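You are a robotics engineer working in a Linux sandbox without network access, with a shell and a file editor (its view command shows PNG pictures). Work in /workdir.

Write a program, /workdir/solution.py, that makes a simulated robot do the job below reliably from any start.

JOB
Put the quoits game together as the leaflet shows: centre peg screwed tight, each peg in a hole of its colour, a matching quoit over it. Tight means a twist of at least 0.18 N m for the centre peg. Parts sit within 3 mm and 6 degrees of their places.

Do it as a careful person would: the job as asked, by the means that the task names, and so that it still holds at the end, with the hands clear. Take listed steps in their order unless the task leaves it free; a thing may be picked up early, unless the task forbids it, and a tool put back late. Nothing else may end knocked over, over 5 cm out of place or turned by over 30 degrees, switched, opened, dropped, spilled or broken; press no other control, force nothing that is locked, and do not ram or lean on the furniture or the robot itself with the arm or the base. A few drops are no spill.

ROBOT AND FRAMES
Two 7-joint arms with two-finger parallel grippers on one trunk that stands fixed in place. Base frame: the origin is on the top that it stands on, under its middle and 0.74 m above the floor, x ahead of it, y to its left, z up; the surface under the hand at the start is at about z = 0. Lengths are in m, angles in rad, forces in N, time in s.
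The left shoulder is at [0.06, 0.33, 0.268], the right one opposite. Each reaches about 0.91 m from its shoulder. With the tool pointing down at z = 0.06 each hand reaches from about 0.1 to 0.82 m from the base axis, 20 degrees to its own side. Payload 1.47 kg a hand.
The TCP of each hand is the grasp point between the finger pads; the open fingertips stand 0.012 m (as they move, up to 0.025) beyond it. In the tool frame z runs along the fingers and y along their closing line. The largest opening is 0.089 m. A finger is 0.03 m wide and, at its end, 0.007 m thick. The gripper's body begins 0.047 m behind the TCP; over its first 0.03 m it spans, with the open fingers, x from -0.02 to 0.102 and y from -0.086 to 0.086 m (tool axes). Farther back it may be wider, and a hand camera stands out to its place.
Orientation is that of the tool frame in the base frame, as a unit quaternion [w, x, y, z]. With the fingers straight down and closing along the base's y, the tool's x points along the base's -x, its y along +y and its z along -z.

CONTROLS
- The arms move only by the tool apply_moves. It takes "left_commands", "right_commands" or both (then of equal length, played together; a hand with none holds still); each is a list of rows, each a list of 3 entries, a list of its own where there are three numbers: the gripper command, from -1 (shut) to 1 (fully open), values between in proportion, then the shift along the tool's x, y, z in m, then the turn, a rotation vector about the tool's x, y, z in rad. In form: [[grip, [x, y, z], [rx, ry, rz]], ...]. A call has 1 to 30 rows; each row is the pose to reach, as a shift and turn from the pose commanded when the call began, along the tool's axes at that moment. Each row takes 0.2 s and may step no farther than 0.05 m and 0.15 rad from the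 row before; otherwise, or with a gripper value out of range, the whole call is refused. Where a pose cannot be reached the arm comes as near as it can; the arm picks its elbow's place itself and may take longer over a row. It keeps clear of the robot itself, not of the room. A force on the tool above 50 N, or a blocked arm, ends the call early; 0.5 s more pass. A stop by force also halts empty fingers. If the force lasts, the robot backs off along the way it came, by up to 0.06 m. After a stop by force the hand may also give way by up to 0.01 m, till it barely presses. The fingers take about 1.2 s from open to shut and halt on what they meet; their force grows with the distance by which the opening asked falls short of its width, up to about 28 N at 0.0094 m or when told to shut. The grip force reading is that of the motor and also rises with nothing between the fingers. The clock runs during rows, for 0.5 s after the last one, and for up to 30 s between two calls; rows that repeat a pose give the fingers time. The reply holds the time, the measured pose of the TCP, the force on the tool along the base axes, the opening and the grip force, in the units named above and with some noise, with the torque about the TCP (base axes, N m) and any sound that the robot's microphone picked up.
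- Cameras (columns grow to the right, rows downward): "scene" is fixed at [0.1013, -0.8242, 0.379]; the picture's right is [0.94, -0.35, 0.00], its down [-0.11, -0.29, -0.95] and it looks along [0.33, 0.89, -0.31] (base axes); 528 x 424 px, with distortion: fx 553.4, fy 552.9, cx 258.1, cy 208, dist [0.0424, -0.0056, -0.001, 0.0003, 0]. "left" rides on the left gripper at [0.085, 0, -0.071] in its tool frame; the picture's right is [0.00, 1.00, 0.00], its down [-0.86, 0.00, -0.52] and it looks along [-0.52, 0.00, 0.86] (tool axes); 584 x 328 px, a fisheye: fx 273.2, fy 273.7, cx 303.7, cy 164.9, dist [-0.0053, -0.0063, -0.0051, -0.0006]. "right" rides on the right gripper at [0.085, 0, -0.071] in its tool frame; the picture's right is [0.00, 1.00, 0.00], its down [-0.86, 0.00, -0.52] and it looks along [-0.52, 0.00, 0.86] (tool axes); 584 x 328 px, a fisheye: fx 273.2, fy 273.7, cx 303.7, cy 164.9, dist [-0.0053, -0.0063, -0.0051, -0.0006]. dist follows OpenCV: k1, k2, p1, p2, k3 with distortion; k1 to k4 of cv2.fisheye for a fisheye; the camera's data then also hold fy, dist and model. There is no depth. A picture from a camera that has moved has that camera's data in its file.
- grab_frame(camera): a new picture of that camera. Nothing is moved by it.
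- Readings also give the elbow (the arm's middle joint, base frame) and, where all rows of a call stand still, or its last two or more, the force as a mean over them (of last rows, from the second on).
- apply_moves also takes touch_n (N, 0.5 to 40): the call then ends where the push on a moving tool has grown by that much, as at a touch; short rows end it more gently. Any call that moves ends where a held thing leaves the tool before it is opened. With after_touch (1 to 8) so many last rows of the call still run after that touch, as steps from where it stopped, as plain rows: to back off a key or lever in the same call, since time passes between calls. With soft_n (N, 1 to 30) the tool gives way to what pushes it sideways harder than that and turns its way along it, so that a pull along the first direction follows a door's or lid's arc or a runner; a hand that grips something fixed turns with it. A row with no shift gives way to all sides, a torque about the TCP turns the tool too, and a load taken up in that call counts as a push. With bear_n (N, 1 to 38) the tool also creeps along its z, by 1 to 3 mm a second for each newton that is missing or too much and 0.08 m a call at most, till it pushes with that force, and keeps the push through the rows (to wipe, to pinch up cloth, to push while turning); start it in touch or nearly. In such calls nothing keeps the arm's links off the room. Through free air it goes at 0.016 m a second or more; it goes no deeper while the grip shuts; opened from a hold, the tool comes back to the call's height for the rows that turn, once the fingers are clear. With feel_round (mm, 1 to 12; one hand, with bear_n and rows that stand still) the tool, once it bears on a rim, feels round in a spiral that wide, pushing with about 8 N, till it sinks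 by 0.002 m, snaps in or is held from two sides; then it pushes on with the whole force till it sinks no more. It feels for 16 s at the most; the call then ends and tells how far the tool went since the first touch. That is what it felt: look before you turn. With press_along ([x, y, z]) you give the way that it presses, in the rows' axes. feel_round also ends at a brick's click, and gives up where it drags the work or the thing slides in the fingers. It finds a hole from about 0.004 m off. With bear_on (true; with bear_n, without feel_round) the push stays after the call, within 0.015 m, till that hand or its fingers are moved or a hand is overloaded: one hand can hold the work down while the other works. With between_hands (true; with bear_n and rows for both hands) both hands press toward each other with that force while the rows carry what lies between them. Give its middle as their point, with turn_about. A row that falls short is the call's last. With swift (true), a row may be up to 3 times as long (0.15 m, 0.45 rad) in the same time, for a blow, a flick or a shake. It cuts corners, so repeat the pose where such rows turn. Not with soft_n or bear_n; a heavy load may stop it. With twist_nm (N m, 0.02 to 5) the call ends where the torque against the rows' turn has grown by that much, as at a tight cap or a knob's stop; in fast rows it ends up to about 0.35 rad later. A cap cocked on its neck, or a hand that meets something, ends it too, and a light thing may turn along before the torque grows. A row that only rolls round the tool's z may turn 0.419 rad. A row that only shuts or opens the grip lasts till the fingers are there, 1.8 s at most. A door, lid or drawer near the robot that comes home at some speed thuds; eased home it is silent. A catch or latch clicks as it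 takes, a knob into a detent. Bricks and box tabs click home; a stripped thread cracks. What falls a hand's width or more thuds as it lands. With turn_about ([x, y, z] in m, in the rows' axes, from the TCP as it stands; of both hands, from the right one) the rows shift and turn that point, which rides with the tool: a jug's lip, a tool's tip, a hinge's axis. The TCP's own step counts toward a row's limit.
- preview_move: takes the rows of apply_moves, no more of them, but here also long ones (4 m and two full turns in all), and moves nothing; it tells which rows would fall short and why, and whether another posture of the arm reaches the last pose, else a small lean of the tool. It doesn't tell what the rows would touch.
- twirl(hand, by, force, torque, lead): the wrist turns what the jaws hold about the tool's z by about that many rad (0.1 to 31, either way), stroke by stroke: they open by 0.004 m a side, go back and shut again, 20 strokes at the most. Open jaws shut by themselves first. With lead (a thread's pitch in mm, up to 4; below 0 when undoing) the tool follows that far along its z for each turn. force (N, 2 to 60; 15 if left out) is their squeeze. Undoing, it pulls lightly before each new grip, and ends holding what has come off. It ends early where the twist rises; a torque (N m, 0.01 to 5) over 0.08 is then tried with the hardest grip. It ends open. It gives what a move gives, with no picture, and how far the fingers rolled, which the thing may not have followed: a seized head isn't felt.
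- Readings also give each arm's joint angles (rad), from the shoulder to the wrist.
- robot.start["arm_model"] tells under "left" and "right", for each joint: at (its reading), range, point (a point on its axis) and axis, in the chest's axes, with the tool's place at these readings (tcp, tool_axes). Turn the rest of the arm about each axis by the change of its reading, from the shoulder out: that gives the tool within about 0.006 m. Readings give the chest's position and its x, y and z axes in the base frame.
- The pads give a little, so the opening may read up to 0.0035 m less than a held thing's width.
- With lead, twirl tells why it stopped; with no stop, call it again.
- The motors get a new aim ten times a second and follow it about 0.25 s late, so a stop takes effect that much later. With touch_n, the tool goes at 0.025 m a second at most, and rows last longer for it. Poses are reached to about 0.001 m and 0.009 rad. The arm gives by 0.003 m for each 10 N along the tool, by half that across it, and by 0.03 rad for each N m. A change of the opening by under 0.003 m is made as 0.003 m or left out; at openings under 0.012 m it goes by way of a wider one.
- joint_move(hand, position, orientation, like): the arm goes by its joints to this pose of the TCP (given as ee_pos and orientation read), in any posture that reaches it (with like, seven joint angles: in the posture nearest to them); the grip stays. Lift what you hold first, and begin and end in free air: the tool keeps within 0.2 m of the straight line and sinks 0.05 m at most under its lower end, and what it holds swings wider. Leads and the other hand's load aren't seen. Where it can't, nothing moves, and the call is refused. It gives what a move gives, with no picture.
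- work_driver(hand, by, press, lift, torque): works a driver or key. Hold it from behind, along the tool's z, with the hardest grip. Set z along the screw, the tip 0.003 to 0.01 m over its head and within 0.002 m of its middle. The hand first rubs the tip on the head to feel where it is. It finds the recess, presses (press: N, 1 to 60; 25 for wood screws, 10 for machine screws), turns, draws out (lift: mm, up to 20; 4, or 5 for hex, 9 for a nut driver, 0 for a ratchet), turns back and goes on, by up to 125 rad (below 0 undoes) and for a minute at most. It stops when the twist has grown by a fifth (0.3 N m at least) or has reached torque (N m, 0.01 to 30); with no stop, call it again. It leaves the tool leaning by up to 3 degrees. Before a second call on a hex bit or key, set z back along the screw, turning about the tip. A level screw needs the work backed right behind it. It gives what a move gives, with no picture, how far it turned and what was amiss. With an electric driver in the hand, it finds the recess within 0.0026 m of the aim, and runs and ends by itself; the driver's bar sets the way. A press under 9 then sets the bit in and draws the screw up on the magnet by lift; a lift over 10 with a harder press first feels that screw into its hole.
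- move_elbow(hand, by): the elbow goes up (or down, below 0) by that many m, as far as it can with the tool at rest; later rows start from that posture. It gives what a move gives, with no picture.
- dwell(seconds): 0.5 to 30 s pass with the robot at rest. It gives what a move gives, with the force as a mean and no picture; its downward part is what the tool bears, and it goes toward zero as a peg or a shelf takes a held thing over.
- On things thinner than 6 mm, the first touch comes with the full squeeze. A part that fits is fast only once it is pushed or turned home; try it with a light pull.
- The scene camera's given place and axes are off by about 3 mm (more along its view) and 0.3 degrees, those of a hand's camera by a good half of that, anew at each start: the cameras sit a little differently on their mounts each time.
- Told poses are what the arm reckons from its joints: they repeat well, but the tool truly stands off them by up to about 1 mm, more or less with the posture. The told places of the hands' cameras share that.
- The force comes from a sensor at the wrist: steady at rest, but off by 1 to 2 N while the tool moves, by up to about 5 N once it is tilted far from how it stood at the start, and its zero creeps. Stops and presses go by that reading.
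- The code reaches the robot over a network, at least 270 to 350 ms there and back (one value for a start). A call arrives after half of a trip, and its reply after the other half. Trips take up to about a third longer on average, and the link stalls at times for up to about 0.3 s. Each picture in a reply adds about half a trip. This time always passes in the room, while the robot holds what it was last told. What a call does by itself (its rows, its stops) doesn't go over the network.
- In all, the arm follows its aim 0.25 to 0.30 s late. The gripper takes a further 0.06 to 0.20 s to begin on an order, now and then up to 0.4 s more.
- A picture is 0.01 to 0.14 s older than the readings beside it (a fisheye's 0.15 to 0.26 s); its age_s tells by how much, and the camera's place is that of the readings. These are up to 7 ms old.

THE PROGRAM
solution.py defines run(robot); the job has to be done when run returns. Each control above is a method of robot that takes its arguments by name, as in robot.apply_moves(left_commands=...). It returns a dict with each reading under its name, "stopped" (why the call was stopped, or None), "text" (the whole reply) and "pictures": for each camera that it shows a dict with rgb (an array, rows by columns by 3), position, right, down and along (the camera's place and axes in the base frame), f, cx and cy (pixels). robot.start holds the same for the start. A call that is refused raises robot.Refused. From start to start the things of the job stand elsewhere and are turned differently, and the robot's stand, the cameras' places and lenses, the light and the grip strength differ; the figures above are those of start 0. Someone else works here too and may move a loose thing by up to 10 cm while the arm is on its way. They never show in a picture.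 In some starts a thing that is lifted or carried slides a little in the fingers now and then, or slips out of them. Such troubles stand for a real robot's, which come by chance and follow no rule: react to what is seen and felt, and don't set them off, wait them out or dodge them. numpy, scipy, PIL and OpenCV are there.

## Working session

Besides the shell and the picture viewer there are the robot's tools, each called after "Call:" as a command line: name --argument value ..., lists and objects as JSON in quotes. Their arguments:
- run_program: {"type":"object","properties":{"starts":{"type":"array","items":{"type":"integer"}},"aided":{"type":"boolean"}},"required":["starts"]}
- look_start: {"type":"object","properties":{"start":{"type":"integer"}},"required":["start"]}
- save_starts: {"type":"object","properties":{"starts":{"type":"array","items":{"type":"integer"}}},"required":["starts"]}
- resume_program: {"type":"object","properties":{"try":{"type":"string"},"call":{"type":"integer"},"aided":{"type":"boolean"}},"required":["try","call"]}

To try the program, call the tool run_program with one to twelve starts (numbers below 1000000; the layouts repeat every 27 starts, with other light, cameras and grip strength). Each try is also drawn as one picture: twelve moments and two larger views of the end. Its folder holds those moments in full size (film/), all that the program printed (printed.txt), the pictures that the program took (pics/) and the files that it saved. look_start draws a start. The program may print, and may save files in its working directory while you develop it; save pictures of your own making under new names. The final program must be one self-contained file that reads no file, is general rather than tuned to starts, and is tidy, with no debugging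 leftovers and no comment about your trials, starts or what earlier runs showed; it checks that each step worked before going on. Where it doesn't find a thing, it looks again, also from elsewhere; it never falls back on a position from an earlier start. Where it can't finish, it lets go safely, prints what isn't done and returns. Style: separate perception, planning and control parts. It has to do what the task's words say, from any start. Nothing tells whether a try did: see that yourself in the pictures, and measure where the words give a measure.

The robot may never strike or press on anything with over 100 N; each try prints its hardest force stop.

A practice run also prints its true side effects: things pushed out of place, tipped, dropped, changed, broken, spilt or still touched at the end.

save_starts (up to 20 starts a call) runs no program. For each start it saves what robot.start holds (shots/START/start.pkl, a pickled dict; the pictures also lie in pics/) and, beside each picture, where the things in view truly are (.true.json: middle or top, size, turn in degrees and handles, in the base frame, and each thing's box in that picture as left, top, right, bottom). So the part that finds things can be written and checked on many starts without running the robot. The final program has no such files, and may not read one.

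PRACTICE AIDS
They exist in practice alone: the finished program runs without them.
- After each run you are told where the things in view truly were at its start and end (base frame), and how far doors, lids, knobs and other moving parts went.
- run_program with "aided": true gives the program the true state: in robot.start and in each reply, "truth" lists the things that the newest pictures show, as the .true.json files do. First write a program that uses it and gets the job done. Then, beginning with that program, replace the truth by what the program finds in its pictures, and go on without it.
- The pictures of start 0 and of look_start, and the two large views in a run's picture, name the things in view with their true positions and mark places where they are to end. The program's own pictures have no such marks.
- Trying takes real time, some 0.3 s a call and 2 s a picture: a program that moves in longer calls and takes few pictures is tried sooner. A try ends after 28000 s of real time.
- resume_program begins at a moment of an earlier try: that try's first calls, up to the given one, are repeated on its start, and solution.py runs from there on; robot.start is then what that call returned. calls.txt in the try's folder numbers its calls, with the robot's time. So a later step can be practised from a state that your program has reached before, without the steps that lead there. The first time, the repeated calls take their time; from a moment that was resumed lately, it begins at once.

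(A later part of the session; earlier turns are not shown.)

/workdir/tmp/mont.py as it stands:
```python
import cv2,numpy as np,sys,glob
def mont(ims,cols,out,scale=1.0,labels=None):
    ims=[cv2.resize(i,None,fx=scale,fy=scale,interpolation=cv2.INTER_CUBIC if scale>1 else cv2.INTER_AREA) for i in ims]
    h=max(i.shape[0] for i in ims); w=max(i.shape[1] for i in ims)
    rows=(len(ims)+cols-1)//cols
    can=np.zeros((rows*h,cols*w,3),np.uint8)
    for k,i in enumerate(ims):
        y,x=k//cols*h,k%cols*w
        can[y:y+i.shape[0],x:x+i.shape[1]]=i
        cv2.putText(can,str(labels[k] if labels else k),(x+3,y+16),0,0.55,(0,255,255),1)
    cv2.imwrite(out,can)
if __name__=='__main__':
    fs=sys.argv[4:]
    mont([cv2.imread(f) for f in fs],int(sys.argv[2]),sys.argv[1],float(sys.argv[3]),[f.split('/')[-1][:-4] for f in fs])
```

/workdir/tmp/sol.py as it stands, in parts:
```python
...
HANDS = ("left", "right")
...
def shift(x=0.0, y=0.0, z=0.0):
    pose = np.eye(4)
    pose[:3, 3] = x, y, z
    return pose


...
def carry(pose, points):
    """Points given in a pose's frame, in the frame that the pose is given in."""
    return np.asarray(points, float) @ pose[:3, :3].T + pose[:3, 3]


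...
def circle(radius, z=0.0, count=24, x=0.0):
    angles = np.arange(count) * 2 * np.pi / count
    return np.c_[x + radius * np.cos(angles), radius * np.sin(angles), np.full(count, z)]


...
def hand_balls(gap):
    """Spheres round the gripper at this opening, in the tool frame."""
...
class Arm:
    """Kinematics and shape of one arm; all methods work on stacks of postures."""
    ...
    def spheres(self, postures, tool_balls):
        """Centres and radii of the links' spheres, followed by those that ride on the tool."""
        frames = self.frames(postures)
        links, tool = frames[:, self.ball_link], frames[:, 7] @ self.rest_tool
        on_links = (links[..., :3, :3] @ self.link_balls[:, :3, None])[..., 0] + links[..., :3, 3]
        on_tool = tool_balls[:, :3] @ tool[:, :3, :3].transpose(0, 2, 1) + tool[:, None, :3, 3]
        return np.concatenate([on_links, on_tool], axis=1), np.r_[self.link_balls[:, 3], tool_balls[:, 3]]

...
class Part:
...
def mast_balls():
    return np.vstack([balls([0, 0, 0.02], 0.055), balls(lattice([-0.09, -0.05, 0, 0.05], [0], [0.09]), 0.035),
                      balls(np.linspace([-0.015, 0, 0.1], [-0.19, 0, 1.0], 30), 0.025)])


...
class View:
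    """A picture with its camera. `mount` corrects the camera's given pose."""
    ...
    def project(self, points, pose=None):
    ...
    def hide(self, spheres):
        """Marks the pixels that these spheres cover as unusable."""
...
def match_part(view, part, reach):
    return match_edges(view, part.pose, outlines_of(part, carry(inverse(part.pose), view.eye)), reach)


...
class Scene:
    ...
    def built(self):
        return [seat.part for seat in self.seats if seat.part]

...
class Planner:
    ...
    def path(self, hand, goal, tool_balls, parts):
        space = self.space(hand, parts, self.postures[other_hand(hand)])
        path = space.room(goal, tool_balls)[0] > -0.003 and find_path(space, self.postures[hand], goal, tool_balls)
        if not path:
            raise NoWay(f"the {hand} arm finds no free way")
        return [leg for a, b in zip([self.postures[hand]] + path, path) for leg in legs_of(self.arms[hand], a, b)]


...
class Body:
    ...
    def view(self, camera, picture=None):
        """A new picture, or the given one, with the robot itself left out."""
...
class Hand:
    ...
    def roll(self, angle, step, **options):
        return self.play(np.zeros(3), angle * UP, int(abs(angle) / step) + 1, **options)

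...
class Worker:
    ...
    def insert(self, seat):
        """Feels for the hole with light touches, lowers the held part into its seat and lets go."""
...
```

```bash
cd /workdir && grep -v "miss aim" runs/012_start21/printed.txt | cut -c1-230 | head -130
```

```text
[   8   18 p8 c9]   stock 9 missing []
[   8   19 p8 c9] survey: missing [] mounts {'left': ([0.7, -0.3, -0.3], [0.6, 2.5, 1.2]), 'right': ([0.7, 0.4, -0.5], [-0.3, 0.8, 0.2])} 
      lb[0.3   0.021] ub[0.189 0.267] cp[0.459 0.218]L rp[0.353 0.302] rp[0.363 0.352] bp[0.344 0.255] bp[0.372 0.401] rq[0.431 0.052] rq[ 0.344 -0.398] bq[ 0.412 -0.131] bq[ 0.194 -0.188] h[0.359 0.327]
[   8   22 p8 c9] site [0.3   0.021] -92.0
[   8   22 p8 c9] SHIFT red quoit
[   8   23 p8 c9] TAKE red quoit right cost 1.0 at [0.431 0.052 0.01 ] tilt 50 q [ 1.1  0.6  0.   1.6 -0.8  1.4  2.3]
[  25   37 p9 c13]   track lb[-1.6,0.1,0.0]y0.1 rq[-0.5,1.5,0.0] bq[-1.2,-0.3,0.0]
[  37   48 p9 c17]   took True 0.0122 28.1
[  37   48 p9 c17]  BRING [[0.5, -0.275]]
[  40   54 p10 c19]   in hand 0.36 d [-6.7, 0.5, 12.2] rot [0.9, 20.3, 0.1] origin moved [-1.7, 0.2, 23.7] [-3.8,7.4,-17.5]t0/20.3
[  40   54 p10 c19]   track rq[-1.4,1.1,0.0]
[  43   58 p10 c20]   q [ 0.4  0.3  0.   2.1 -1.   1.2  2.3]
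[  52   70 p10 c23]   let go at [499.9, -275.1, -0.1] F [-1.0, 2.7, 0.2]
[  55   75 p11 c26]   track rq[-1.2,0.8,0.0]
[  55   75 p11 c26] TAKE upper bar right cost 1.9 at [0.189 0.267 0.01 ] tilt 0 q [ 1.3  0.4  0.   1.8 -0.   0.9 -0.3]
[  68   88 p12 c31]   track ub[0.8,-0.5,-0.0]y-0.7 cp[2.1,-0.6,0.3]t92/91.3 rp[2.4,0.1,0.0] bp[2.7,-0.8,0.0] h[-3.9,-0.4,-0.0]y-0.7
[  80  100 p12 c35]   took True 0.0449 27.2
[  80  100 p12 c35]  BRING [[0.298, 0.02]]
[  84  108 p13 c38]   in hand 0.75 d [-1.3, -0.4, -1.5] rot [0.1, -0.2, 0.3] origin moved [-1.4, -0.2, -1.3] [-0.6,0.4,1.0]y-0.1
[  84  108 p13 c38]   track lb[-0.7,0.3,-0.0]y0.3 bq[-1.6,-0.4,-0.0]
[  87  110 p13 c39]   q [ 1.  -0.1  0.1  2.4  0.   0.8  1.1]
[  91  117 p14 c41]   in hand 0.95 d [0.4, 0.2, -0.1] rot [-0.1, 0.3, 0.1] origin moved [0.5, 0.3, -0.3] [-1.7,-0.2,1.3]y-0.6t1/0.6
[  91  117 p14 c41]   seat True [-0.6,1.6,-0.0]y0.3 [299.4, 21.6]
[ 114  148 p15 c56]   in hand 0.98 d [-0.2, 0.3, -1.6] rot [0.1, 0.2, -0.0] origin moved [-0.1, 0.2, -1.7] [-1.1,0.5,1.7]y-0.6
[ 114  148 p15 c56]   seat True [-0.6,1.5,-0.0]y0.3 [299.4, 21.5]
[ 138  180 p16 c72]   in hand 0.95 d [-0.0, -0.2, -1.2] rot [0.0, 0.3, -0.0] origin moved [0.1, -0.2, -1.4] [-1.4,-0.3,1.1]y-0.7
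[ 138  180 p16 c72]   seat True [-0.4,1.5,0.0]y0.3 [299.6, 21.5]
[ 165  213 p17 c88]   in hand 0.91 d [-0.5, -0.1, -1.6] rot [-0.1, 0.2, 0.1] origin moved [-0.4, -0.0, -1.7] [-1.0,0.2,1.4]y-0.4
[ 165  213 p17 c88]   seat True [-0.5,1.9,0.0]y0.3 [299.5, 21.9]
[ 189  244 p18 c104]   in hand 0.91 d [0.4, 0.0, -1.3] rot [-0.1, 0.1, 0.0] origin moved [0.4, 0.1, -1.3] [-0.7,0.5,0.9]y-0.5
[ 189  244 p18 c104]   seat True [-0.4,1.9,0.0]y0.4 [299.6, 21.9]
[ 212  275 p19 c119]   in hand 0.93 d [-0.3, -0.1, -1.3] rot [0.1, 0.3, -0.1] origin moved [-0.2, -0.2, -1.6] [-1.1,-0.3,1.7]y-0.5
[ 212  275 p19 c119]   seat True [-0.4,1.9,-0.0]y0.4 [299.6, 21.9]
Trouble: the upper bar does not go into its place
[ 240  310 p19 c134] PUT BACK
[ 240  311 p19 c134]  BRING [[0.625, -0.35]]
[ 247  321 p20 c137]   in hand 0.90 d [-0.5, -0.0, -1.4] rot [0.1, 0.6, 0.0] origin moved [-0.3, -0.0, -1.9] [-0.0,-1.0,1.1]y0.1
[ 247  322 p20 c137]   track rq[-0.7,1.5,0.0]
[ 249  324 p20 c138]   q [-0.1  0.4  0.   1.9 -0.   0.9 -1.1]
[ 257  334 p20 c141]   let go at [625.4, -349.4, 2.1] F [0.3, -0.1, -0.5]
[ 261  338 p20 c143] TAKE upper bar right cost 1.8 at [ 0.625 -0.349  0.01 ] tilt 0 q [-0.1  0.4 -0.   1.9 -0.   0.9 -1.2]
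[ 264  342 p21 c146]   track ub[0.1,-1.3,-0.0]y0.1 rq[-0.6,0.9,0.0]
[ 277  354 p21 c150]   took True 0.0449 27.2
[ 277  354 p21 c150]  BRING [[0.3, 0.022]]
[ 281  361 p22 c153]   in hand 0.84 d [-1.0, 0.6, -1.0] rot [0.0, 0.1, 0.3] origin moved [-0.9, 0.8, -1.0] [2.0,0.7,0.6]y-0.7
[ 281  362 p22 c153]   track lb[0.1,1.6,-0.0]y0.2 cp[2.0,0.9,0.3]t92/91.3 bp[1.4,3.6,0.0] bq[0.9,-1.1,0.0]
[ 283  364 p22 c154]   q [ 0.8  0.1  0.1  2.3 -0.   0.8 -2.2]
[ 287  371 p23 c156]   in hand 0.89 d [0.9, 0.1, 0.2] rot [-0.0, 0.0, -0.1] origin moved [0.9, 0.1, 0.1] [1.4,1.3,1.4]y-0.7
[ 287  371 p23 c156]   seat True [0.1,2.8,-0.0]y0.3 [300.1, 22.8]
[ 312  405 p24 c172]   in hand 0.81 d [-0.1, 0.4, -0.2] rot [-0.1, 0.2, -0.1] origin moved [-0.0, 0.4, -0.4] [0.9,1.4,0.9]y-0.3
[ 312  405 p24 c172]   seat True [0.1,3.2,-0.0]y0.2 [300.1, 23.2]
[ 335  435 p25 c187]   in hand 0.79 d [-0.0, -0.5, -0.8] rot [0.1, 0.1, 0.2] origin moved [0.0, -0.4, -0.9] [1.5,0.8,1.5]y-0.2
[ 335  435 p25 c187]   seat True [0.0,2.1,-0.0]y0.2 [300.0, 23.1]
[ 359  466 p26 c203]   in hand 0.87 d [-0.1, 0.4, -1.0] rot [0.0, 0.2, -0.0] origin moved [0.0, 0.4, -1.2] [1.1,1.1,0.9]y-0.6
[ 359  466 p26 c203]   seat True [0.1,2.5,0.0]y0.3 [300.1, 23.5]
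[ 382  496 p27 c218]   in hand 0.87 d [-0.3, -0.4, -1.3] rot [-0.1, 0.1, 0.0] origin moved [-0.2, -0.3, -1.4] [1.9,0.9,1.2]y-0.7
[ 382  496 p27 c218]   seat True [0.6,2.5,0.0]y0.2 [299.6, 23.5]
[ 406  527 p28 c234]   in hand 0.82 d [0.3, 0.5, -1.3] rot [0.0, 0.3, -0.1] origin moved [0.4, 0.4, -1.5] [1.5,1.2,1.3]y-0.6
[ 406  527 p28 c234]   seat True [0.3,2.6,0.0]y0.3 [299.3, 23.6]
Trouble: the upper bar does not go into its place
[ 436  566 p28 c250] PUT BACK
[ 436  568 p28 c250]  BRING [[0.625, -0.375]]
[ 441  577 p29 c253]   in hand 0.88 d [-0.1, -1.3, -1.0] rot [0.0, 0.3, 0.1] origin moved [-0.0, -1.2, -1.3] [0.1,-1.3,1.1]y-0.1
[ 441  577 p29 c253]   track rq[-0.9,1.4,0.0]
[ 443  579 p29 c254]   q [-0.1  0.4 -0.   1.9 -0.   0.9 -1.2]
[ 451  591 p29 c257]   let go at [624.7, -374.5, 1.5] F [0.2, 0.0, -0.1]
[ 455  596 p29 c259] TAKE upper bar right cost 2.3 at [ 0.625 -0.374  0.01 ] tilt 0 q [-0.   0.5 -0.   1.7 -0.   1.  -1.1]
[ 458  600 p30 c262]   track ub[0.2,-0.1,-0.0]y-0.7 rq[-0.9,1.2,0.0]
[ 470  612 p30 c266]   took True 0.0449 27.2
[ 470  612 p30 c266]  BRING [[0.299, 0.024]]
[ 475  621 p31 c269]   in hand 0.23 d [12.8, 0.0, -0.2] rot [-0.1, -1.4, 0.2] origin moved [12.3, -0.5, -3.4] [-76.6,2.8,3.0]y0.1t0/1.2
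Trouble: the upper bar is not seen in the fingers
[ 478  625 p31 c270] PUT BACK
[ 478  626 p31 c270]  BRING [[0.625, -0.375]]
[ 484  637 p32 c273]   in hand 0.19 d [8.1, -0.3, -0.4] rot [0.0, -1.1, 0.3] origin moved [7.6, -0.9, -3.1] [41.1,71.6,2.8]y-0.1t0/1.0
[ 484  637 p32 c273]   track rq[1.5,0.7,0.0] rq[0.3,1.0,0.0]
[ 487  640 p32 c274]   q [-0.3  0.3 -0.   2.   0.   0.9  1.8]
[ 495  649 p32 c277]   let go at [625.4, -375.2, 1.0] F [0.4, -0.1, -1.1]
[ 499  653 p32 c279] TAKE upper bar right cost 2.3 at [ 0.625 -0.375  0.01 ] tilt 0 q [-0.2  0.4  0.   1.9 -0.   0.9  1.9]
[ 502  657 p33 c282]   track rq[0.0,2.5,0.0] ub[0.1,1.6,-0.0]y-0.2
[ 502  657 p33 c282]   took False 0.0663 0.0
[ 502  657 p33 c282] TAKE upper bar right cost 2.3 at [ 0.581 -0.451  0.01 ] tilt 0 q [-0.3  0.3  0.   2.  -0.   0.9  1.8]
[ 506  661 p34 c285]   track ub[-0.3,1.0,-0.0]y-0.2 rq[-1.7,1.6,0.0]
[ 519  673 p34 c289]   took True 0.0449 27.5
[ 519  673 p34 c289]  BRING [[0.299, 0.024]]
[ 524  680 p35 c292]   in hand 0.86 d [-0.4, 0.1, -0.7] rot [0.1, 0.4, 0.5] origin moved [-0.2, -0.3, -0.4] [-0.6,0.2,0.5]y-0.1t0/0.7
[ 524  680 p35 c292]   track lb[-1.2,-0.8,0.0]y0.2 bp[0.2,1.4,0.0] bq[-0.3,-1.6,0.0] cp[0.6,-1.0,0.3]t92/91.3
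[ 527  683 p35 c293]   q [ 0.8  0.1  0.1  2.3 -0.   0.8  0.9]
[ 531  690 p36 c295]   in hand 0.92 d [-0.2, 0.1, -1.3] rot [0.2, -0.7, -0.1] origin moved [-0.5, 0.1, -1.9] [-0.8,0.5,2.1]y-0.4t1/0.8
[ 531  690 p36 c295]   seat True [-1.9,-1.9,0.0]y-0.0 [297.1, 19.1]
[ 558  728 p36 c309]   let go at [297.3, 19.3, 0.5] F [0.4, -0.4, -1.1]
[ 562  732 p37 c312]   track lb[-0.7,0.6,0.0]y0.0 ub[-0.5,0.9,0.0]y0.1 bp[0.1,3.0,0.0] bq[-0.1,-1.1,0.0] cp[0.7,0.1,0.3]t92/91.3
[ 562  732 p37 c312]   seated upper bar 0.93 off [0.2, 0.3] lean 0.0 [-0.5,0.9,-0.0]y0.1
[ 562  732 p37 c312] SHIFT centre peg
[ 562  733 p37 c312] TAKE centre peg left cost 1.0 at [0.457 0.217 0.014] tilt 45 q [ 0.7  0.1  0.   2.3 -0.9  1.1  2.4]
[ 581  747 p37 c320]    JM off [-0.38  0.    0.38 -0.    0.    0.   -0.  ] [-0.17 -0.    0.    2.19 -0.65  1.26  1.78]
[ 585  751 p38 c322]   track cp[-0.2,-1.0,0.3]t92/91.3 rp[-0.9,0.0,0.0] rp[-0.5,0.5,0.0] bp[-1.1,-0.6,0.0] bp[-0.5,1.2,0.0] h[-0.5,-0.7,-0.0]y-0.6
Trouble: the fingers did not close on the centre peg
[ 603  765 p38 c327] SHIFT centre peg
[ 603  766 p38 c327] TAKE centre peg right cost 3.7 at [0.456 0.216 0.014] tilt 45 q [ 0.5  0.5  0.3  2.  -0.8 -0.2  0.4]
[ 620  782 p39 c335]   track rp[-2.9,2.1,0.0] rp[-2.6,3.0,0.0] bp[-2.9,1.1,0.0] bp[-2.5,3.8,0.0] h[-0.1,-0.3,-0.0]y-0.6 cp[-0.9,1.2,1.3]t91/91.3
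[ 620  782 p39 c335]   took False 0.0462 0.1
[ 620  782 p39 c335] SHIFT centre peg
[ 620  782 p39 c335] TAKE centre peg left cost 3.7 at [0.444 0.315 0.014] tilt 14 q [ 0.1 -0.   0.   2.3 -0.1  1.1 -2. ]
[ 637  796 p39 c342]    JM off [-0.43  0.    0.43 -0.01  0.    0.01 -0.  ] [ 0.13 -0.    0.01  2.31 -0.13  1.06 -1.98]
[ 637  798 p40 c343]   track cp[0.1,0.3,1.3]t91/91.3 rp[-1.2,1.5,0.0] rp[-0.8,2.1,0.0] bp[-1.4,0.6,0.0] bp[-0.8,2.9,0.0] h[-0.6,-0.3,-0.0]y-0.5
Trouble: the fingers met something on their way down to the centre peg
[ 652  808 p40 c346] SHIFT centre peg
[ 652  809 p40 c346] TAKE centre peg left cost 4.4 at [0.445 0.314 0.014] tilt 38 q [ 0.4 -0.1  0.   2.5 -0.8  1.   1.8]
[ 659  816 p41 c349]   track cp[0.1,-0.8,1.3]t91/91.3 rp[-1.8,-0.7,0.0] bp[-1.7,0.3,0.0] h[0.6,-0.7,-0.0]y-0.5
[ 670  826 p41 c353]   took True 0.0248 27.5
[ 670  826 p41 c353]  BRING [[0.5, 0.375]]
[ 675  832 p42 c355]   in hand 0.71 d [-1.3, 0.0, 2.1] rot [-0.0, 0.0, -0.0] origin moved [-1.3, 0.0, 2.1] [-0.7,-2.0,1.0]
[ 675  832 p42 c355]   track 
[ 677  834 p42 c356]   q [-0.4  0.8  0.   1.2  0.4  2.1  0.5]
[ 685  844 p42 c359]   let go at [499.5, 374.6, 1.2] F [-2.6, -0.5, -0.1]
[ 689  849 p43 c362]   track cp[-4.8,-5.2,-0.5]
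[ 689  849 p43 c362] TAKE centre peg left cost 0.4 at [0.496 0.371 0.058] tilt 0 q [-0.1 -0.1 -0.   2.2 -0.   1.   0.4]
[ 694  854 p44 c365]   track cp[-2.1,-1.5,-0.5] rp[-2.3,-1.7,0.0] rp[-2.1,-0.2,0.0] bp[-2.6,-2.3,0.0] bp[-2.4,-0.8,-0.0] h[3.4,0.2,-0.0]y-0.4
[ 706  864 p44 c369]   took True 0.0248 27.8
[ 706  864 p44 c369]  BRING [[0.297, 0.02]]
[ 708  868 p45 c371]   in hand 0.71 d [-0.4, 1.6, -0.2] rot [1.3, 0.6, -0.0] origin moved [0.4, -0.2, -0.2] [-3.1,-1.0,-0.7]t0/1.6
[ 708  869 p45 c371]   track lb[-1.0,0.2,0.0]y0.1 ub[-1.0,0.2,0.0]y0.1 rp[0.7,4.0,0.0] bp[0.4,1.6,0.0] bq[-1.9,-0.7,-0.0] h[0.1,-3.5,-0.0]y-0.4 rp[-14.9,81.8,-46.0]t0/90.0
[ 710  871 p45 c372]   q [ 0.9 -0.2  0.   2.4  0.   1.   0.3]
[ 715  879 p46 c374]   in hand 0.73 d [-3.9, -0.1, 3.1] rot [-0.4, 2.3, -0.0] origin moved [-0.9, 0.4, 3.0] [-5.5,1.5,-3.5]t1/2.2
[ 715  879 p46 c374]   seat True [-1.3,-0.1,0.0]y0.1 [296.7, 18.9]
[ 740  912 p47 c389]   in hand 0.65 d [-1.6, -0.1, 2.3] rot [-0.2, 1.8, 0.0] origin moved [0.8, 0.3, 2.3] [-6.2,2.4,-2.3]t3/1.6
[ 740  912 p47 c389]   seat True [-1.4,-0.3,0.0]y0.1 [296.6, 18.7]
[ 752  928 p47 c395]   let go at [296.0, 19.0, 25.7] F [-1.2, 1.0, -0.4]
[ 756  933 p48 c398]   track lb[1.8,-3.8,0.0]y-0.4 ub[-1.5,-0.0,0.0]y-0.1 rp[0.7,3.1,0.0] bp[0.2,1.2,0.0] bq[-2.0,-1.0,-0.0] h[-1.0,-8.5,-0.0]y-0.2
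```

```bash
cd /workdir && grep "miss aim" runs/012_start21/printed.txt | cut -c1-80 | sed 's/.*c[0-9]*\] *miss//' | head -56 | paste - - ; grep -v "miss aim" runs/012_start21/printed.txt | cut -c1-200 | sed -n 131,215p
```

```text
 aim [0.0, 0.0] at [0.1, 0.5] h 23.9	 aim [0.0, -0.2] at [0.1, -0.2] h 21.9
 aim [-0.6, 0.0] at [-0.9, 0.6] h 22.1	 aim [-0.4, -0.4] at [-0.4, -0.1] h 22.0
 aim [0.6, -0.4] at [0.4, -0.8] h 23.2	 aim [0.8, 0.2] at [0.8, 0.1] h 22.4
 aim [-0.6, -0.8] at [-0.8, -1.2] h 21.4	 aim [-0.8, -0.4] at [-0.1, 0.6] h 22.5
 aim [-0.8, -0.4] at [-1.1, -0.9] h 9.8	 aim [-0.4, -0.6] at [-0.1, -0.5] h 22.7
 aim [0.8, 0.8] at [0.8, 1.2] h 22.4	 aim [-1.0, 0.0] at [-1.5, 0.8] h 22.2
 aim [1.2, -0.4] at [1.5, -0.5] h 23.6	 aim [-1.0, -0.2] at [-0.7, 0.2] h 21.8
 aim [-0.2, 1.4] at [-0.1, 0.4] h 22.1	 aim [-0.2, 1.4] at [-0.3, 1.9] h 22.0
 aim [0.2, -1.4] at [0.3, -1.0] h 22.9	 aim [1.2, 0.4] at [1.9, 0.7] h 22.3
 aim [1.0, 0.4] at [1.2, 0.3] h 22.0	 aim [-0.2, 1.2] at [-0.3, 1.7] h 21.8
 aim [-1.2, -0.2] at [-1.4, -0.1] h 23.1	 aim [1.0, -0.8] at [1.2, -1.2] h 22.4
 aim [-0.4, 1.2] at [0.5, 1.7] h 21.6	 aim [-0.6, 1.2] at [-0.7, 1.8] h 22.3
 aim [0.0, 0.0] at [-0.0, -0.4] h 22.8	 aim [0.0, 0.2] at [-0.2, 0.1] h 22.2
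 aim [0.4, 0.2] at [0.2, 0.2] h 22.3	 aim [0.8, -0.2] at [0.5, -1.1] h 20.8
 aim [-0.8, 0.2] at [-1.0, -0.2] h 23.3	 aim [-0.2, 0.8] at [0.2, 0.9] h 21.7
 aim [0.8, 0.0] at [1.0, -0.7] h 21.5	 aim [0.8, 0.2] at [0.3, 0.1] h 22.4
 aim [-0.6, 0.6] at [-1.4, 0.3] h 23.1	 aim [-0.6, 0.6] at [-0.6, 0.5] h 22.2
 aim [1.0, 0.2] at [0.3, -0.6] h 21.1	 aim [1.0, 0.4] at [1.0, 1.0] h 22.6
 aim [-0.6, -1.0] at [-0.3, -0.8] h 22.4	 aim [1.0, 0.2] at [0.7, -0.2] h 22.1
 aim [1.2, 0.2] at [1.1, -0.5] h 21.7	 aim [-0.4, 1.2] at [-0.5, 0.6] h 22.8
 aim [1.2, 0.4] at [1.5, -0.3] h 23.3	 aim [1.0, 0.4] at [1.2, 0.4] h 21.8
 aim [-0.4, 1.4] at [-0.2, 1.0] h 22.1	 aim [-1.0, -1.0] at [-0.7, -1.4] h 21.8
 aim [-1.2, -0.8] at [-0.7, -1.2] h 22.9	 aim [-1.0, 1.2] at [-0.8, 0.9] h 22.4
 aim [0.2, 1.6] at [-0.3, 1.8] h 22.1	 aim [-1.4, -0.6] at [-1.6, -0.3] h 21.6
 aim [0.0, 0.0] at [-0.5, -0.6] h 24.3	 aim [0.0, 0.2] at [-0.6, 0.3] h 21.6
 aim [0.2, 0.0] at [0.8, -0.5] h 22.1	 aim [0.0, 0.0] at [-0.3, -0.2] h 28.9
 aim [0.2, 0.2] at [0.6, 0.0] h 32.1	 aim [-0.2, 0.4] at [-0.0, 0.0] h 32.0
 aim [-0.2, 0.6] at [-0.0, 1.0] h 31.5	 aim [0.2, -0.8] at [0.0, -0.4] h 29.8
[ 756  933 p48 c398]   seated centre peg 0.61 off [-0.0, 1.1] lean 5.0 [-2.2,0.4,-4.7]t0/5.0
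[ 756  933 p48 c398] SCREW
[ 760  937 p49 c401]   track lb[-0.8,-0.1,-0.0]y-0.1 ub[-1.6,0.5,-0.0]y-0.0 rp[-0.6,2.3,0.0] bp[0.2,2.2,0.0] bq[-2.0,-0.8,-0.0] h[-1.9,-10.3,-0.0]y0.2
[ 770  946 p50 c405]   seat True [0.4,-1.0,-0.0]y-0.1 [300.4, 16.0]
[ 778  958 p50 c408]    roll 4.40  [301.1, 16.0, 95.8] F [-2.8, 4.1, 10.2] M [-0.03, 0.08, 0.04] 0.0248
[ 784  965 p51 c412]   seat True [0.2,-0.6,0.0]y-0.4 [301.2, 15.4]
[ 795  981 p51 c415]    roll 4.40  [302.3, 15.1, 96.3] F [-2.2, 2.7, 7.7] M [0.0, 0.02, 0.02] 0.0248
[ 801  988 p52 c419]   seat True [0.1,-0.3,-0.0]y0.2 [302.1, 14.7]
[ 811 1003 p52 c422]    roll 4.40  [303.3, 14.6, 96.3] F [-3.4, 3.1, 10.3] M [0.02, 0.11, 0.03] 0.0248
[ 817 1010 p53 c426]   seat True [0.4,-1.3,0.0]y0.1 [303.4, 13.7]
[ 827 1023 p53 c429]    roll 4.40  [306.8, 13.4, 96.3] F [0.2, 4.1, 8.9] M [-0.17, -0.02, 0.02] 0.0248
[ 833 1029 p54 c433]   seat True [-0.3,-0.4,-0.0]y0.4 [305.7, 12.6]
[ 842 1044 p54 c436]    roll 4.40  [308.9, 11.5, 95.6] F [1.3, 1.6, 8.1] M [0.11, 0.06, 0.03] 0.0248
[ 849 1051 p55 c440]   seat True [-0.3,-1.3,-0.0]y0.4 [308.7, 10.7]
[ 857 1062 p55 c443]    STOP apply_moves stopped in row 14 (left hand): the torque grew by the amount asked; the commanded pose is now the measured one
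[ 857 1062 p55 c443]    roll 4.40 stop [309.3, 10.8, 96.4] F [-1.3, 0.9, 0.4] M [-0.09, 0.0, -0.09] 0.0245
[ 861 1067 p56 c447]   seat True [-1.9,-0.7,-0.0]y-0.5 [308.1, 10.3]
[ 867 1073 p56 c450]    roll 0.04  [307.9, 9.6, 97.2] F [-2.5, 4.2, 9.1] M [-0.08, 0.15, 0.12] 0.0248
[ 868 1075 p56 c451]    roll 0.04  [308.2, 9.3, 97.2] F [-1.3, 2.3, 8.5] M [0.01, 0.1, 0.14] 0.0248
[ 870 1078 p56 c452]    roll 0.04  [308.5, 8.8, 97.0] F [-1.1, 2.4, 8.1] M [-0.04, 0.06, 0.15] 0.0248
[ 871 1080 p56 c453]    roll 0.04  [308.7, 8.6, 96.9] F [-2.0, 0.8, 7.7] M [-0.05, 0.1, 0.15] 0.0248
[ 873 1082 p56 c454]    roll 0.04  [308.8, 8.4, 96.7] F [-2.7, 0.8, 8.1] M [0.04, 0.06, 0.19] 0.0245
[ 873 1082 p56 c454]   twist 0.28
[ 878 1086 p56 c457] TAKE blue peg right cost 0.4 at [0.345 0.257 0.055] tilt 0 q [ 1.1  0.7  0.   1.2 -0.   1.3  0.1]
[ 892 1098 p57 c464]   track ub[-0.6,-0.8,-0.0]y-0.6 rp[-0.3,1.6,0.0] bp[-0.3,-1.4,0.0] h[-1.4,-9.2,-0.0]y0.2
[ 904 1108 p57 c468]   took True 0.018 28.3
[ 904 1108 p57 c468]  BRING [[0.199, 0.009], [0.416, 0.007]]
[ 906 1113 p58 c470]   in hand 0.83 d [3.5, -0.3, -3.5] rot [0.3, -1.6, -0.0] origin moved [1.3, -0.6, -3.5] [1.2,1.5,3.8]t0/1.8
[ 906 1113 p58 c470]   track lb[8.9,-4.4,0.0]y-2.4 ub[-0.5,1.2,0.0]y-0.8 rq[-0.6,-0.2,0.0] bq[-0.5,-0.3,0.0]
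[ 909 1115 p58 c471]   q [ 0.8  0.1 -0.1  2.1  0.   0.9 -0. ]
[ 913 1121 p59 c473]   in hand 0.65 d [-2.4, 0.6, 2.3] rot [0.5, 2.2, 0.1] origin moved [0.4, -0.1, 2.2] [-0.4,-0.1,1.8]t2/2.6
[ 913 1121 p59 c473]   seat True [-0.4,1.1,0.0]y-0.8 [416.0, 8.5]
[ 922 1132 p59 c476]   let go at [416.1, 8.1, 6.1] F [0.1, -0.3, 0.5]
[ 926 1137 p60 c479]   track lb[8.8,-4.2,-0.0]y-1.5 ub[-0.4,1.4,-0.0]y0.0 bq[-0.6,0.4,0.0]
[ 926 1137 p60 c479]   seated blue peg 0.46 off [-0.0, -0.2] lean 0.7 [-0.5,-0.1,-0.0]t0/0.7
[ 926 1137 p60 c479] TAKE blue peg left cost 0.5 at [0.37  0.401 0.055] tilt 0 q [-0.2 -0.5 -0.   2.6 -0.   1.   0.8]
[ 938 1148 p61 c485]   track rp[-1.3,-1.6,0.0] bp[-1.3,-1.6,-0.0] h[-0.8,-4.6,-0.0]y0.2 rp[-3.7,-9.9,-7.0]
[ 949 1160 p61 c489]   took True 0.018 28.1
[ 949 1160 p61 c489]  BRING [[0.199, 0.012]]
[ 954 1168 p62 c492]   in hand 0.91 d [1.5, 0.7, -1.1] rot [-0.2, -1.2, -0.0] origin moved [-0.2, 0.9, -1.1] [-1.7,-0.3,1.6]t0/1.3
[ 954 1169 p62 c492]   track lb[8.5,-5.9,-0.0]y-1.2 ub[-0.8,-0.4,0.0]y0.3 rp[2.0,11.0,-7.0] bq[-1.5,-1.6,-0.0]
[ 958 1171 p62 c493]   q [ 1.1 -0.4  0.1  2.5  0.   1.   0.6]
[ 962 1178 p63 c495]   in hand 0.68 d [-1.6, 0.1, 0.9] rot [0.1, 1.6, 0.0] origin moved [0.5, -0.1, 0.9] [-1.8,0.1,0.4]t1/1.5
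[ 962 1178 p63 c495]   seat True [-0.9,-0.5,0.0]y0.1 [198.7, 10.2]
[ 971 1189 p63 c498]   let go at [199.0, 10.0, 5.2] F [-0.1, 0.9, 0.2]
[ 975 1195 p64 c501]   track lb[8.5,-5.6,-0.0]y-2.0 bq[-1.7,-1.6,-0.0] ub[-0.8,-0.2,-0.0]y-0.7
[ 975 1195 p64 c501]   seated blue peg 0.46 off [-0.1, 0.1] lean 0.0 [-2.3,0.1,-0.0]
[ 975 1195 p64 c501] TAKE red peg left cost 0.8 at [0.362 0.351 0.055] tilt 0 q [-0.1 -0.5 -0.   2.7 -0.   1.   1.5]
[ 980 1200 p65 c504]   track rp[-0.2,-1.6,-7.0] rp[-0.4,-1.5,0.0] h[1.4,-3.3,-0.0]y-0.3
[ 992 1211 p65 c508]   took True 0.0177 27.8
[ 992 1211 p65 c508]  BRING [[0.311, -0.105], [0.322, 0.112]]
[ 995 1217 p66 c511]   in hand 0.89 d [-0.6, 0.7, -0.2] rot [0.1, -0.1, -0.0] origin moved [-0.8, 0.5, -0.2] [-2.3,-0.0,0.6]
[ 995 1217 p66 c511]   track lb[7.5,-6.1,-0.0]y-1.9 rp[-2.5,7.7,-7.0] bq[-0.0,0.3,-0.0] h[3.1,-5.6,-0.0]y-0.4 ub[-1.9,-0.7,-0.0]y-0.6
[ 998 1220 p66 c512]   q [ 0.7 -0.4  0.   2.6  0.   1.   0.4]
[1002 1227 p67 c514]   in hand 0.64 d [2.9, 0.0, -1.8] rot [0.1, -1.2, -0.0] origin moved [1.3, -0.1, -1.9] [-0.4,-1.1,2.5]t1/1.0
[1002 1227 p67 c514]   seat False [7.5,-6.1,-0.0]y-1.9 [321.0, 111.2]
[1028 1266 p68 c531]   in hand 0.60 d [-0.1, 0.2, -1.9] rot [-0.2, -0.1, 0.0] origin moved [-0.2, 0.4, -1.9] [-0.5,-1.2,2.1]t2/0.3
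[1028 1266 p68 c531]   seat True [4.7,-2.6,-0.0]y-3.9 [322.0, 114.4]
[1052 1301 p69 c546]   in hand 0.59 d [-1.0, 0.0, -1.2] rot [-0.1, 0.4, 0.0] origin moved [-0.4, 0.1, -1.2] [-1.4,-0.2,1.1]t1/0.6
[1052 1301 p69 c546]   seat False [4.7,-2.6,-0.0]y-3.9 [322.0, 114.4]
[1076 1336 p70 c561]   in hand 0.64 d [1.3, -0.2, -2.0] rot [0.1, -1.1, -0.0] origin moved [-0.1, -0.3, -2.0] [-0.3,-1.1,2.1]t1/0.9
[1076 1336 p70 c561]   seat False [4.7,-2.6,-0.0]y-3.9 [322.0, 114.4]
[1099 1372 p71 c576]   in hand 0.61 d [-1.2, -0.0, -1.4] rot [-0.1, 0.8, -0.0] origin moved [-0.2, 0.0, -1.4] [-1.1,-0.3,1.0]t1/0.5
[1099 1372 p71 c576]   seat False [4.7,-2.6,-0.0]y-3.9 [322.0, 114.4]
[1125 1411 p72 c593]   in hand 0.60 d [-0.3, -0.2, -0.9] rot [-0.1, -0.4, 0.0] origin moved [-0.8, 0.0, -0.9] [-1.9,-0.7,0.9]
[1125 1411 p72 c593]   seat False [4.7,-2.6,-0.0]y-3.9 [322.0, 114.4]
Trouble: the red peg does not go into its place
[1155 1451 p72 c609] PUT BACK
[1155 1451 p72 c609]  BRING [[0.425, 0.175]]
[1158 1454 p73 c611]   in hand 0.88 d [0.1, 0.2, -0.1] rot [0.3, -0.6, 0.0] origin moved [-0.7, -0.1, -0.1] [-2.1,-0.5,-0.1]
[1158 1454 p73 c611]   track lb[7.5,-6.1,-0.0]y-2.2 ub[-1.9,-0.7,-0.0]y0.1 rp[-6.5,5.4,-7.0] bq[0.9,1.6,0.0] h[7.8,-6.2,-0.0]y-0.5
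[1160 1457 p73 c612]   q [ 0.4 -0.2 -0.   2.4 -0.   0.9  0.1]
[1169 1466 p73 c615]   let go at [424.9, 175.2, -0.1] F [0.3, -0.1, 0.0]
[1173 1470 p73 c617] TAKE red peg left cost 0.1 at [0.425 0.175 0.048] tilt 0 q [ 0.4 -0.2 -0.   2.4 -0.   0.9  0.1]
[1176 1474 p74 c620]   track lb[7.5,-6.4,-0.0]y-2.1 rp[-6.9,5.6,-7.0] rp[-2.5,-0.0,0.0]t1/0.0 bq[-0.0,1.8,0.0] h[8.2,-5.9,-0.0]y-0.4 ub[-1.9,-1.0,-0.0]y0.2
[1188 1485 p74 c624]   took True 0.0177 27.2
[1188 1485 p74 c624]  BRING [[0.31, -0.106], [0.321, 0.111]]
[1190 1488 p75 c626]   in hand 0.76 d [1.0, -0.2, -0.1] rot [-0.8, -1.2, 0.0] origin moved [-0.6, 0.9, -0.1] [-1.8,1.0,-0.0]t1/1.5
[1190 1489 p75 c626]   track lb[7.6,-5.3,0.0]y-1.8 rp[-1.3,9.6,-7.0] h[4.3,-7.8,-0.0]y-0.4 ub[-1.8,0.1,0.0]y0.6
[1193 1493 p75 c627]   q [ 0.7 -0.4 -0.   2.6 -0.   1.  -0.1]
[1198 1500 p76 c629]   in hand 0.63 d [1.2, 1.6, -1.4] rot [1.0, 0.0, 0.1] origin moved [1.2, 0.3, -1.4] [-1.7,-0.8,1.3]t1/1.3
[1198 1500 p76 c629]   seat False [7.6,-5.3,0.0]y-1.8 [320.9, 112.0]
[1220 1533 p77 c643]   in hand 0.70 d [0.7, -0.7, -2.1] rot [-0.2, -0.9, -0.0] origin moved [-0.4, -0.3, -2.1] [-0.7,-0.6,2.1]t0/0.8
[1220 1533 p77 c643]   seat False [7.6,-5.3,0.0]y-1.8 [320.9, 112.0]
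[1244 1568 p78 c659]   in hand 0.67 d [1.6, -0.1, -2.4] rot [-0.1, -1.1, -0.0] origin moved [0.1, 0.0, -2.4] [-0.1,-1.5,2.9]t0/1.3
```

```bash
cd /workdir && cat > tmp/lg.py <<'E'
import sys,pickle,time,glob; sys.path.insert(0,'/workdir/tmp')
from sol import *
from mont import mont
np.set_printoptions(suppress=True, linewidth=200, legacy='1.25')
st0=pickle.load(open('/workdir/shots/0/start.pkl','rb')); arms={h:Arm(st0,h) for h in HANDS}
def mm(v): return np.round(np.asarray(v) * 1000, 1).tolist()
def load(run):
    L=pickle.load(open(glob.glob(f'/workdir/runs/{run}*/log.pkl')[0],'rb')); return {e['n']:e for e in L[3:]}|{i:e for i,e in enumerate(L[:3])}
def toolof(st,h):
    T=shift(*st[h+'_ee_pos']);T[:3,:3]=Rotation.from_quat(np.roll(st[h+'_orientation'],-1)).as_matrix();return T
def viewof(e,mount=None):
    v=View(dict(e['pic'],rgb=cv2.imdecode(e['png'],1)),e['mount'] if mount is None else mount); st=e['st']
    for h in HANDS:
        C,r=arms[h].spheres(st[h+'_joint angles'],hand_balls(st[h+'_finger_gap'])); v.hide(np.c_[C[0],r])
    v.hide(mast_balls()); return v
def partsof(e):
    P=[];held=None;built=[]
    for k,c,pose,h,b in e['parts']:
        p=Part(k,c,pose); P.append(p)
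        if h: held=p; p.pose=toolof(e['st'],e['camera'])@e['grip']
        if b: built.append(p)
    return P,held,built
def named(P,n): return [p for p in P if p.name==n]
def draw(view,items,S=3,crop=None,reach=2,gamma=.7):
    im=cv2.resize(view.rgb[...,::-1].astype(np.uint8),None,fx=S,fy=S,interpolation=cv2.INTER_CUBIC)
    im=(255*(im/255.)**gamma).astype(np.uint8); U=[]
    for it in items:
        e,pose=(match_part(view,it,reach),it.pose) if isinstance(it,Part) else it
        if not len(e.points): continue
        uv=view.project(carry(pose,e.points)); U.append(uv)
        for a,b,w in zip(uv,e.found,e.weights):
            cv2.circle(im,tuple(np.round((a+.5)*S-.5).astype(int)),1,(255,255,255),-1)
            if w>.2: cv2.circle(im,tuple(np.round((b+.5)*S-.5).astype(int)),1,(0,255,0),-1)
    if crop is None: return im
    if np.isscalar(crop):
        U=np.vstack(U); lo=np.maximum(U.min(0)-crop,0).astype(int); hi=(U.max(0)+crop).astype(int); crop=(*lo,*hi)
    return im[crop[1]*S:crop[3]*S,crop[0]*S:crop[2]*S]
def fitin(im,w=500,h=420):
    s=min(w/im.shape[1],h/im.shape[0]); return cv2.resize(im,None,fx=s,fy=s,interpolation=cv2.INTER_AREA if s<1 else cv2.INTER_CUBIC)
def sheet(run,ns,cols=3,w=584,crop=None,over=True):
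    L=load(run); ims=[]
    for n in ns:
        e=L[n]; v=viewof(e); P,held,built=partsof(e)
        ims.append(fitin(draw(v,[p for p in P if np.linalg.norm(p.middle-v.eye)<.5] if over else [],2,crop),w,w))
    mont(ims,cols,'/workdir/tmp/a.jpg',labels=[str(n) for n in ns])
if __name__=='__main__':
    a=sys.argv; sheet(a[1],list(map(int,a[2].split(','))),int(a[3]) if len(a)>3 else 3,int(a[4]) if len(a)>4 else 584)
E
python3 tmp/lg.py 012 10,15,24,47,45,166 2 800
```

```text
(no output)
```

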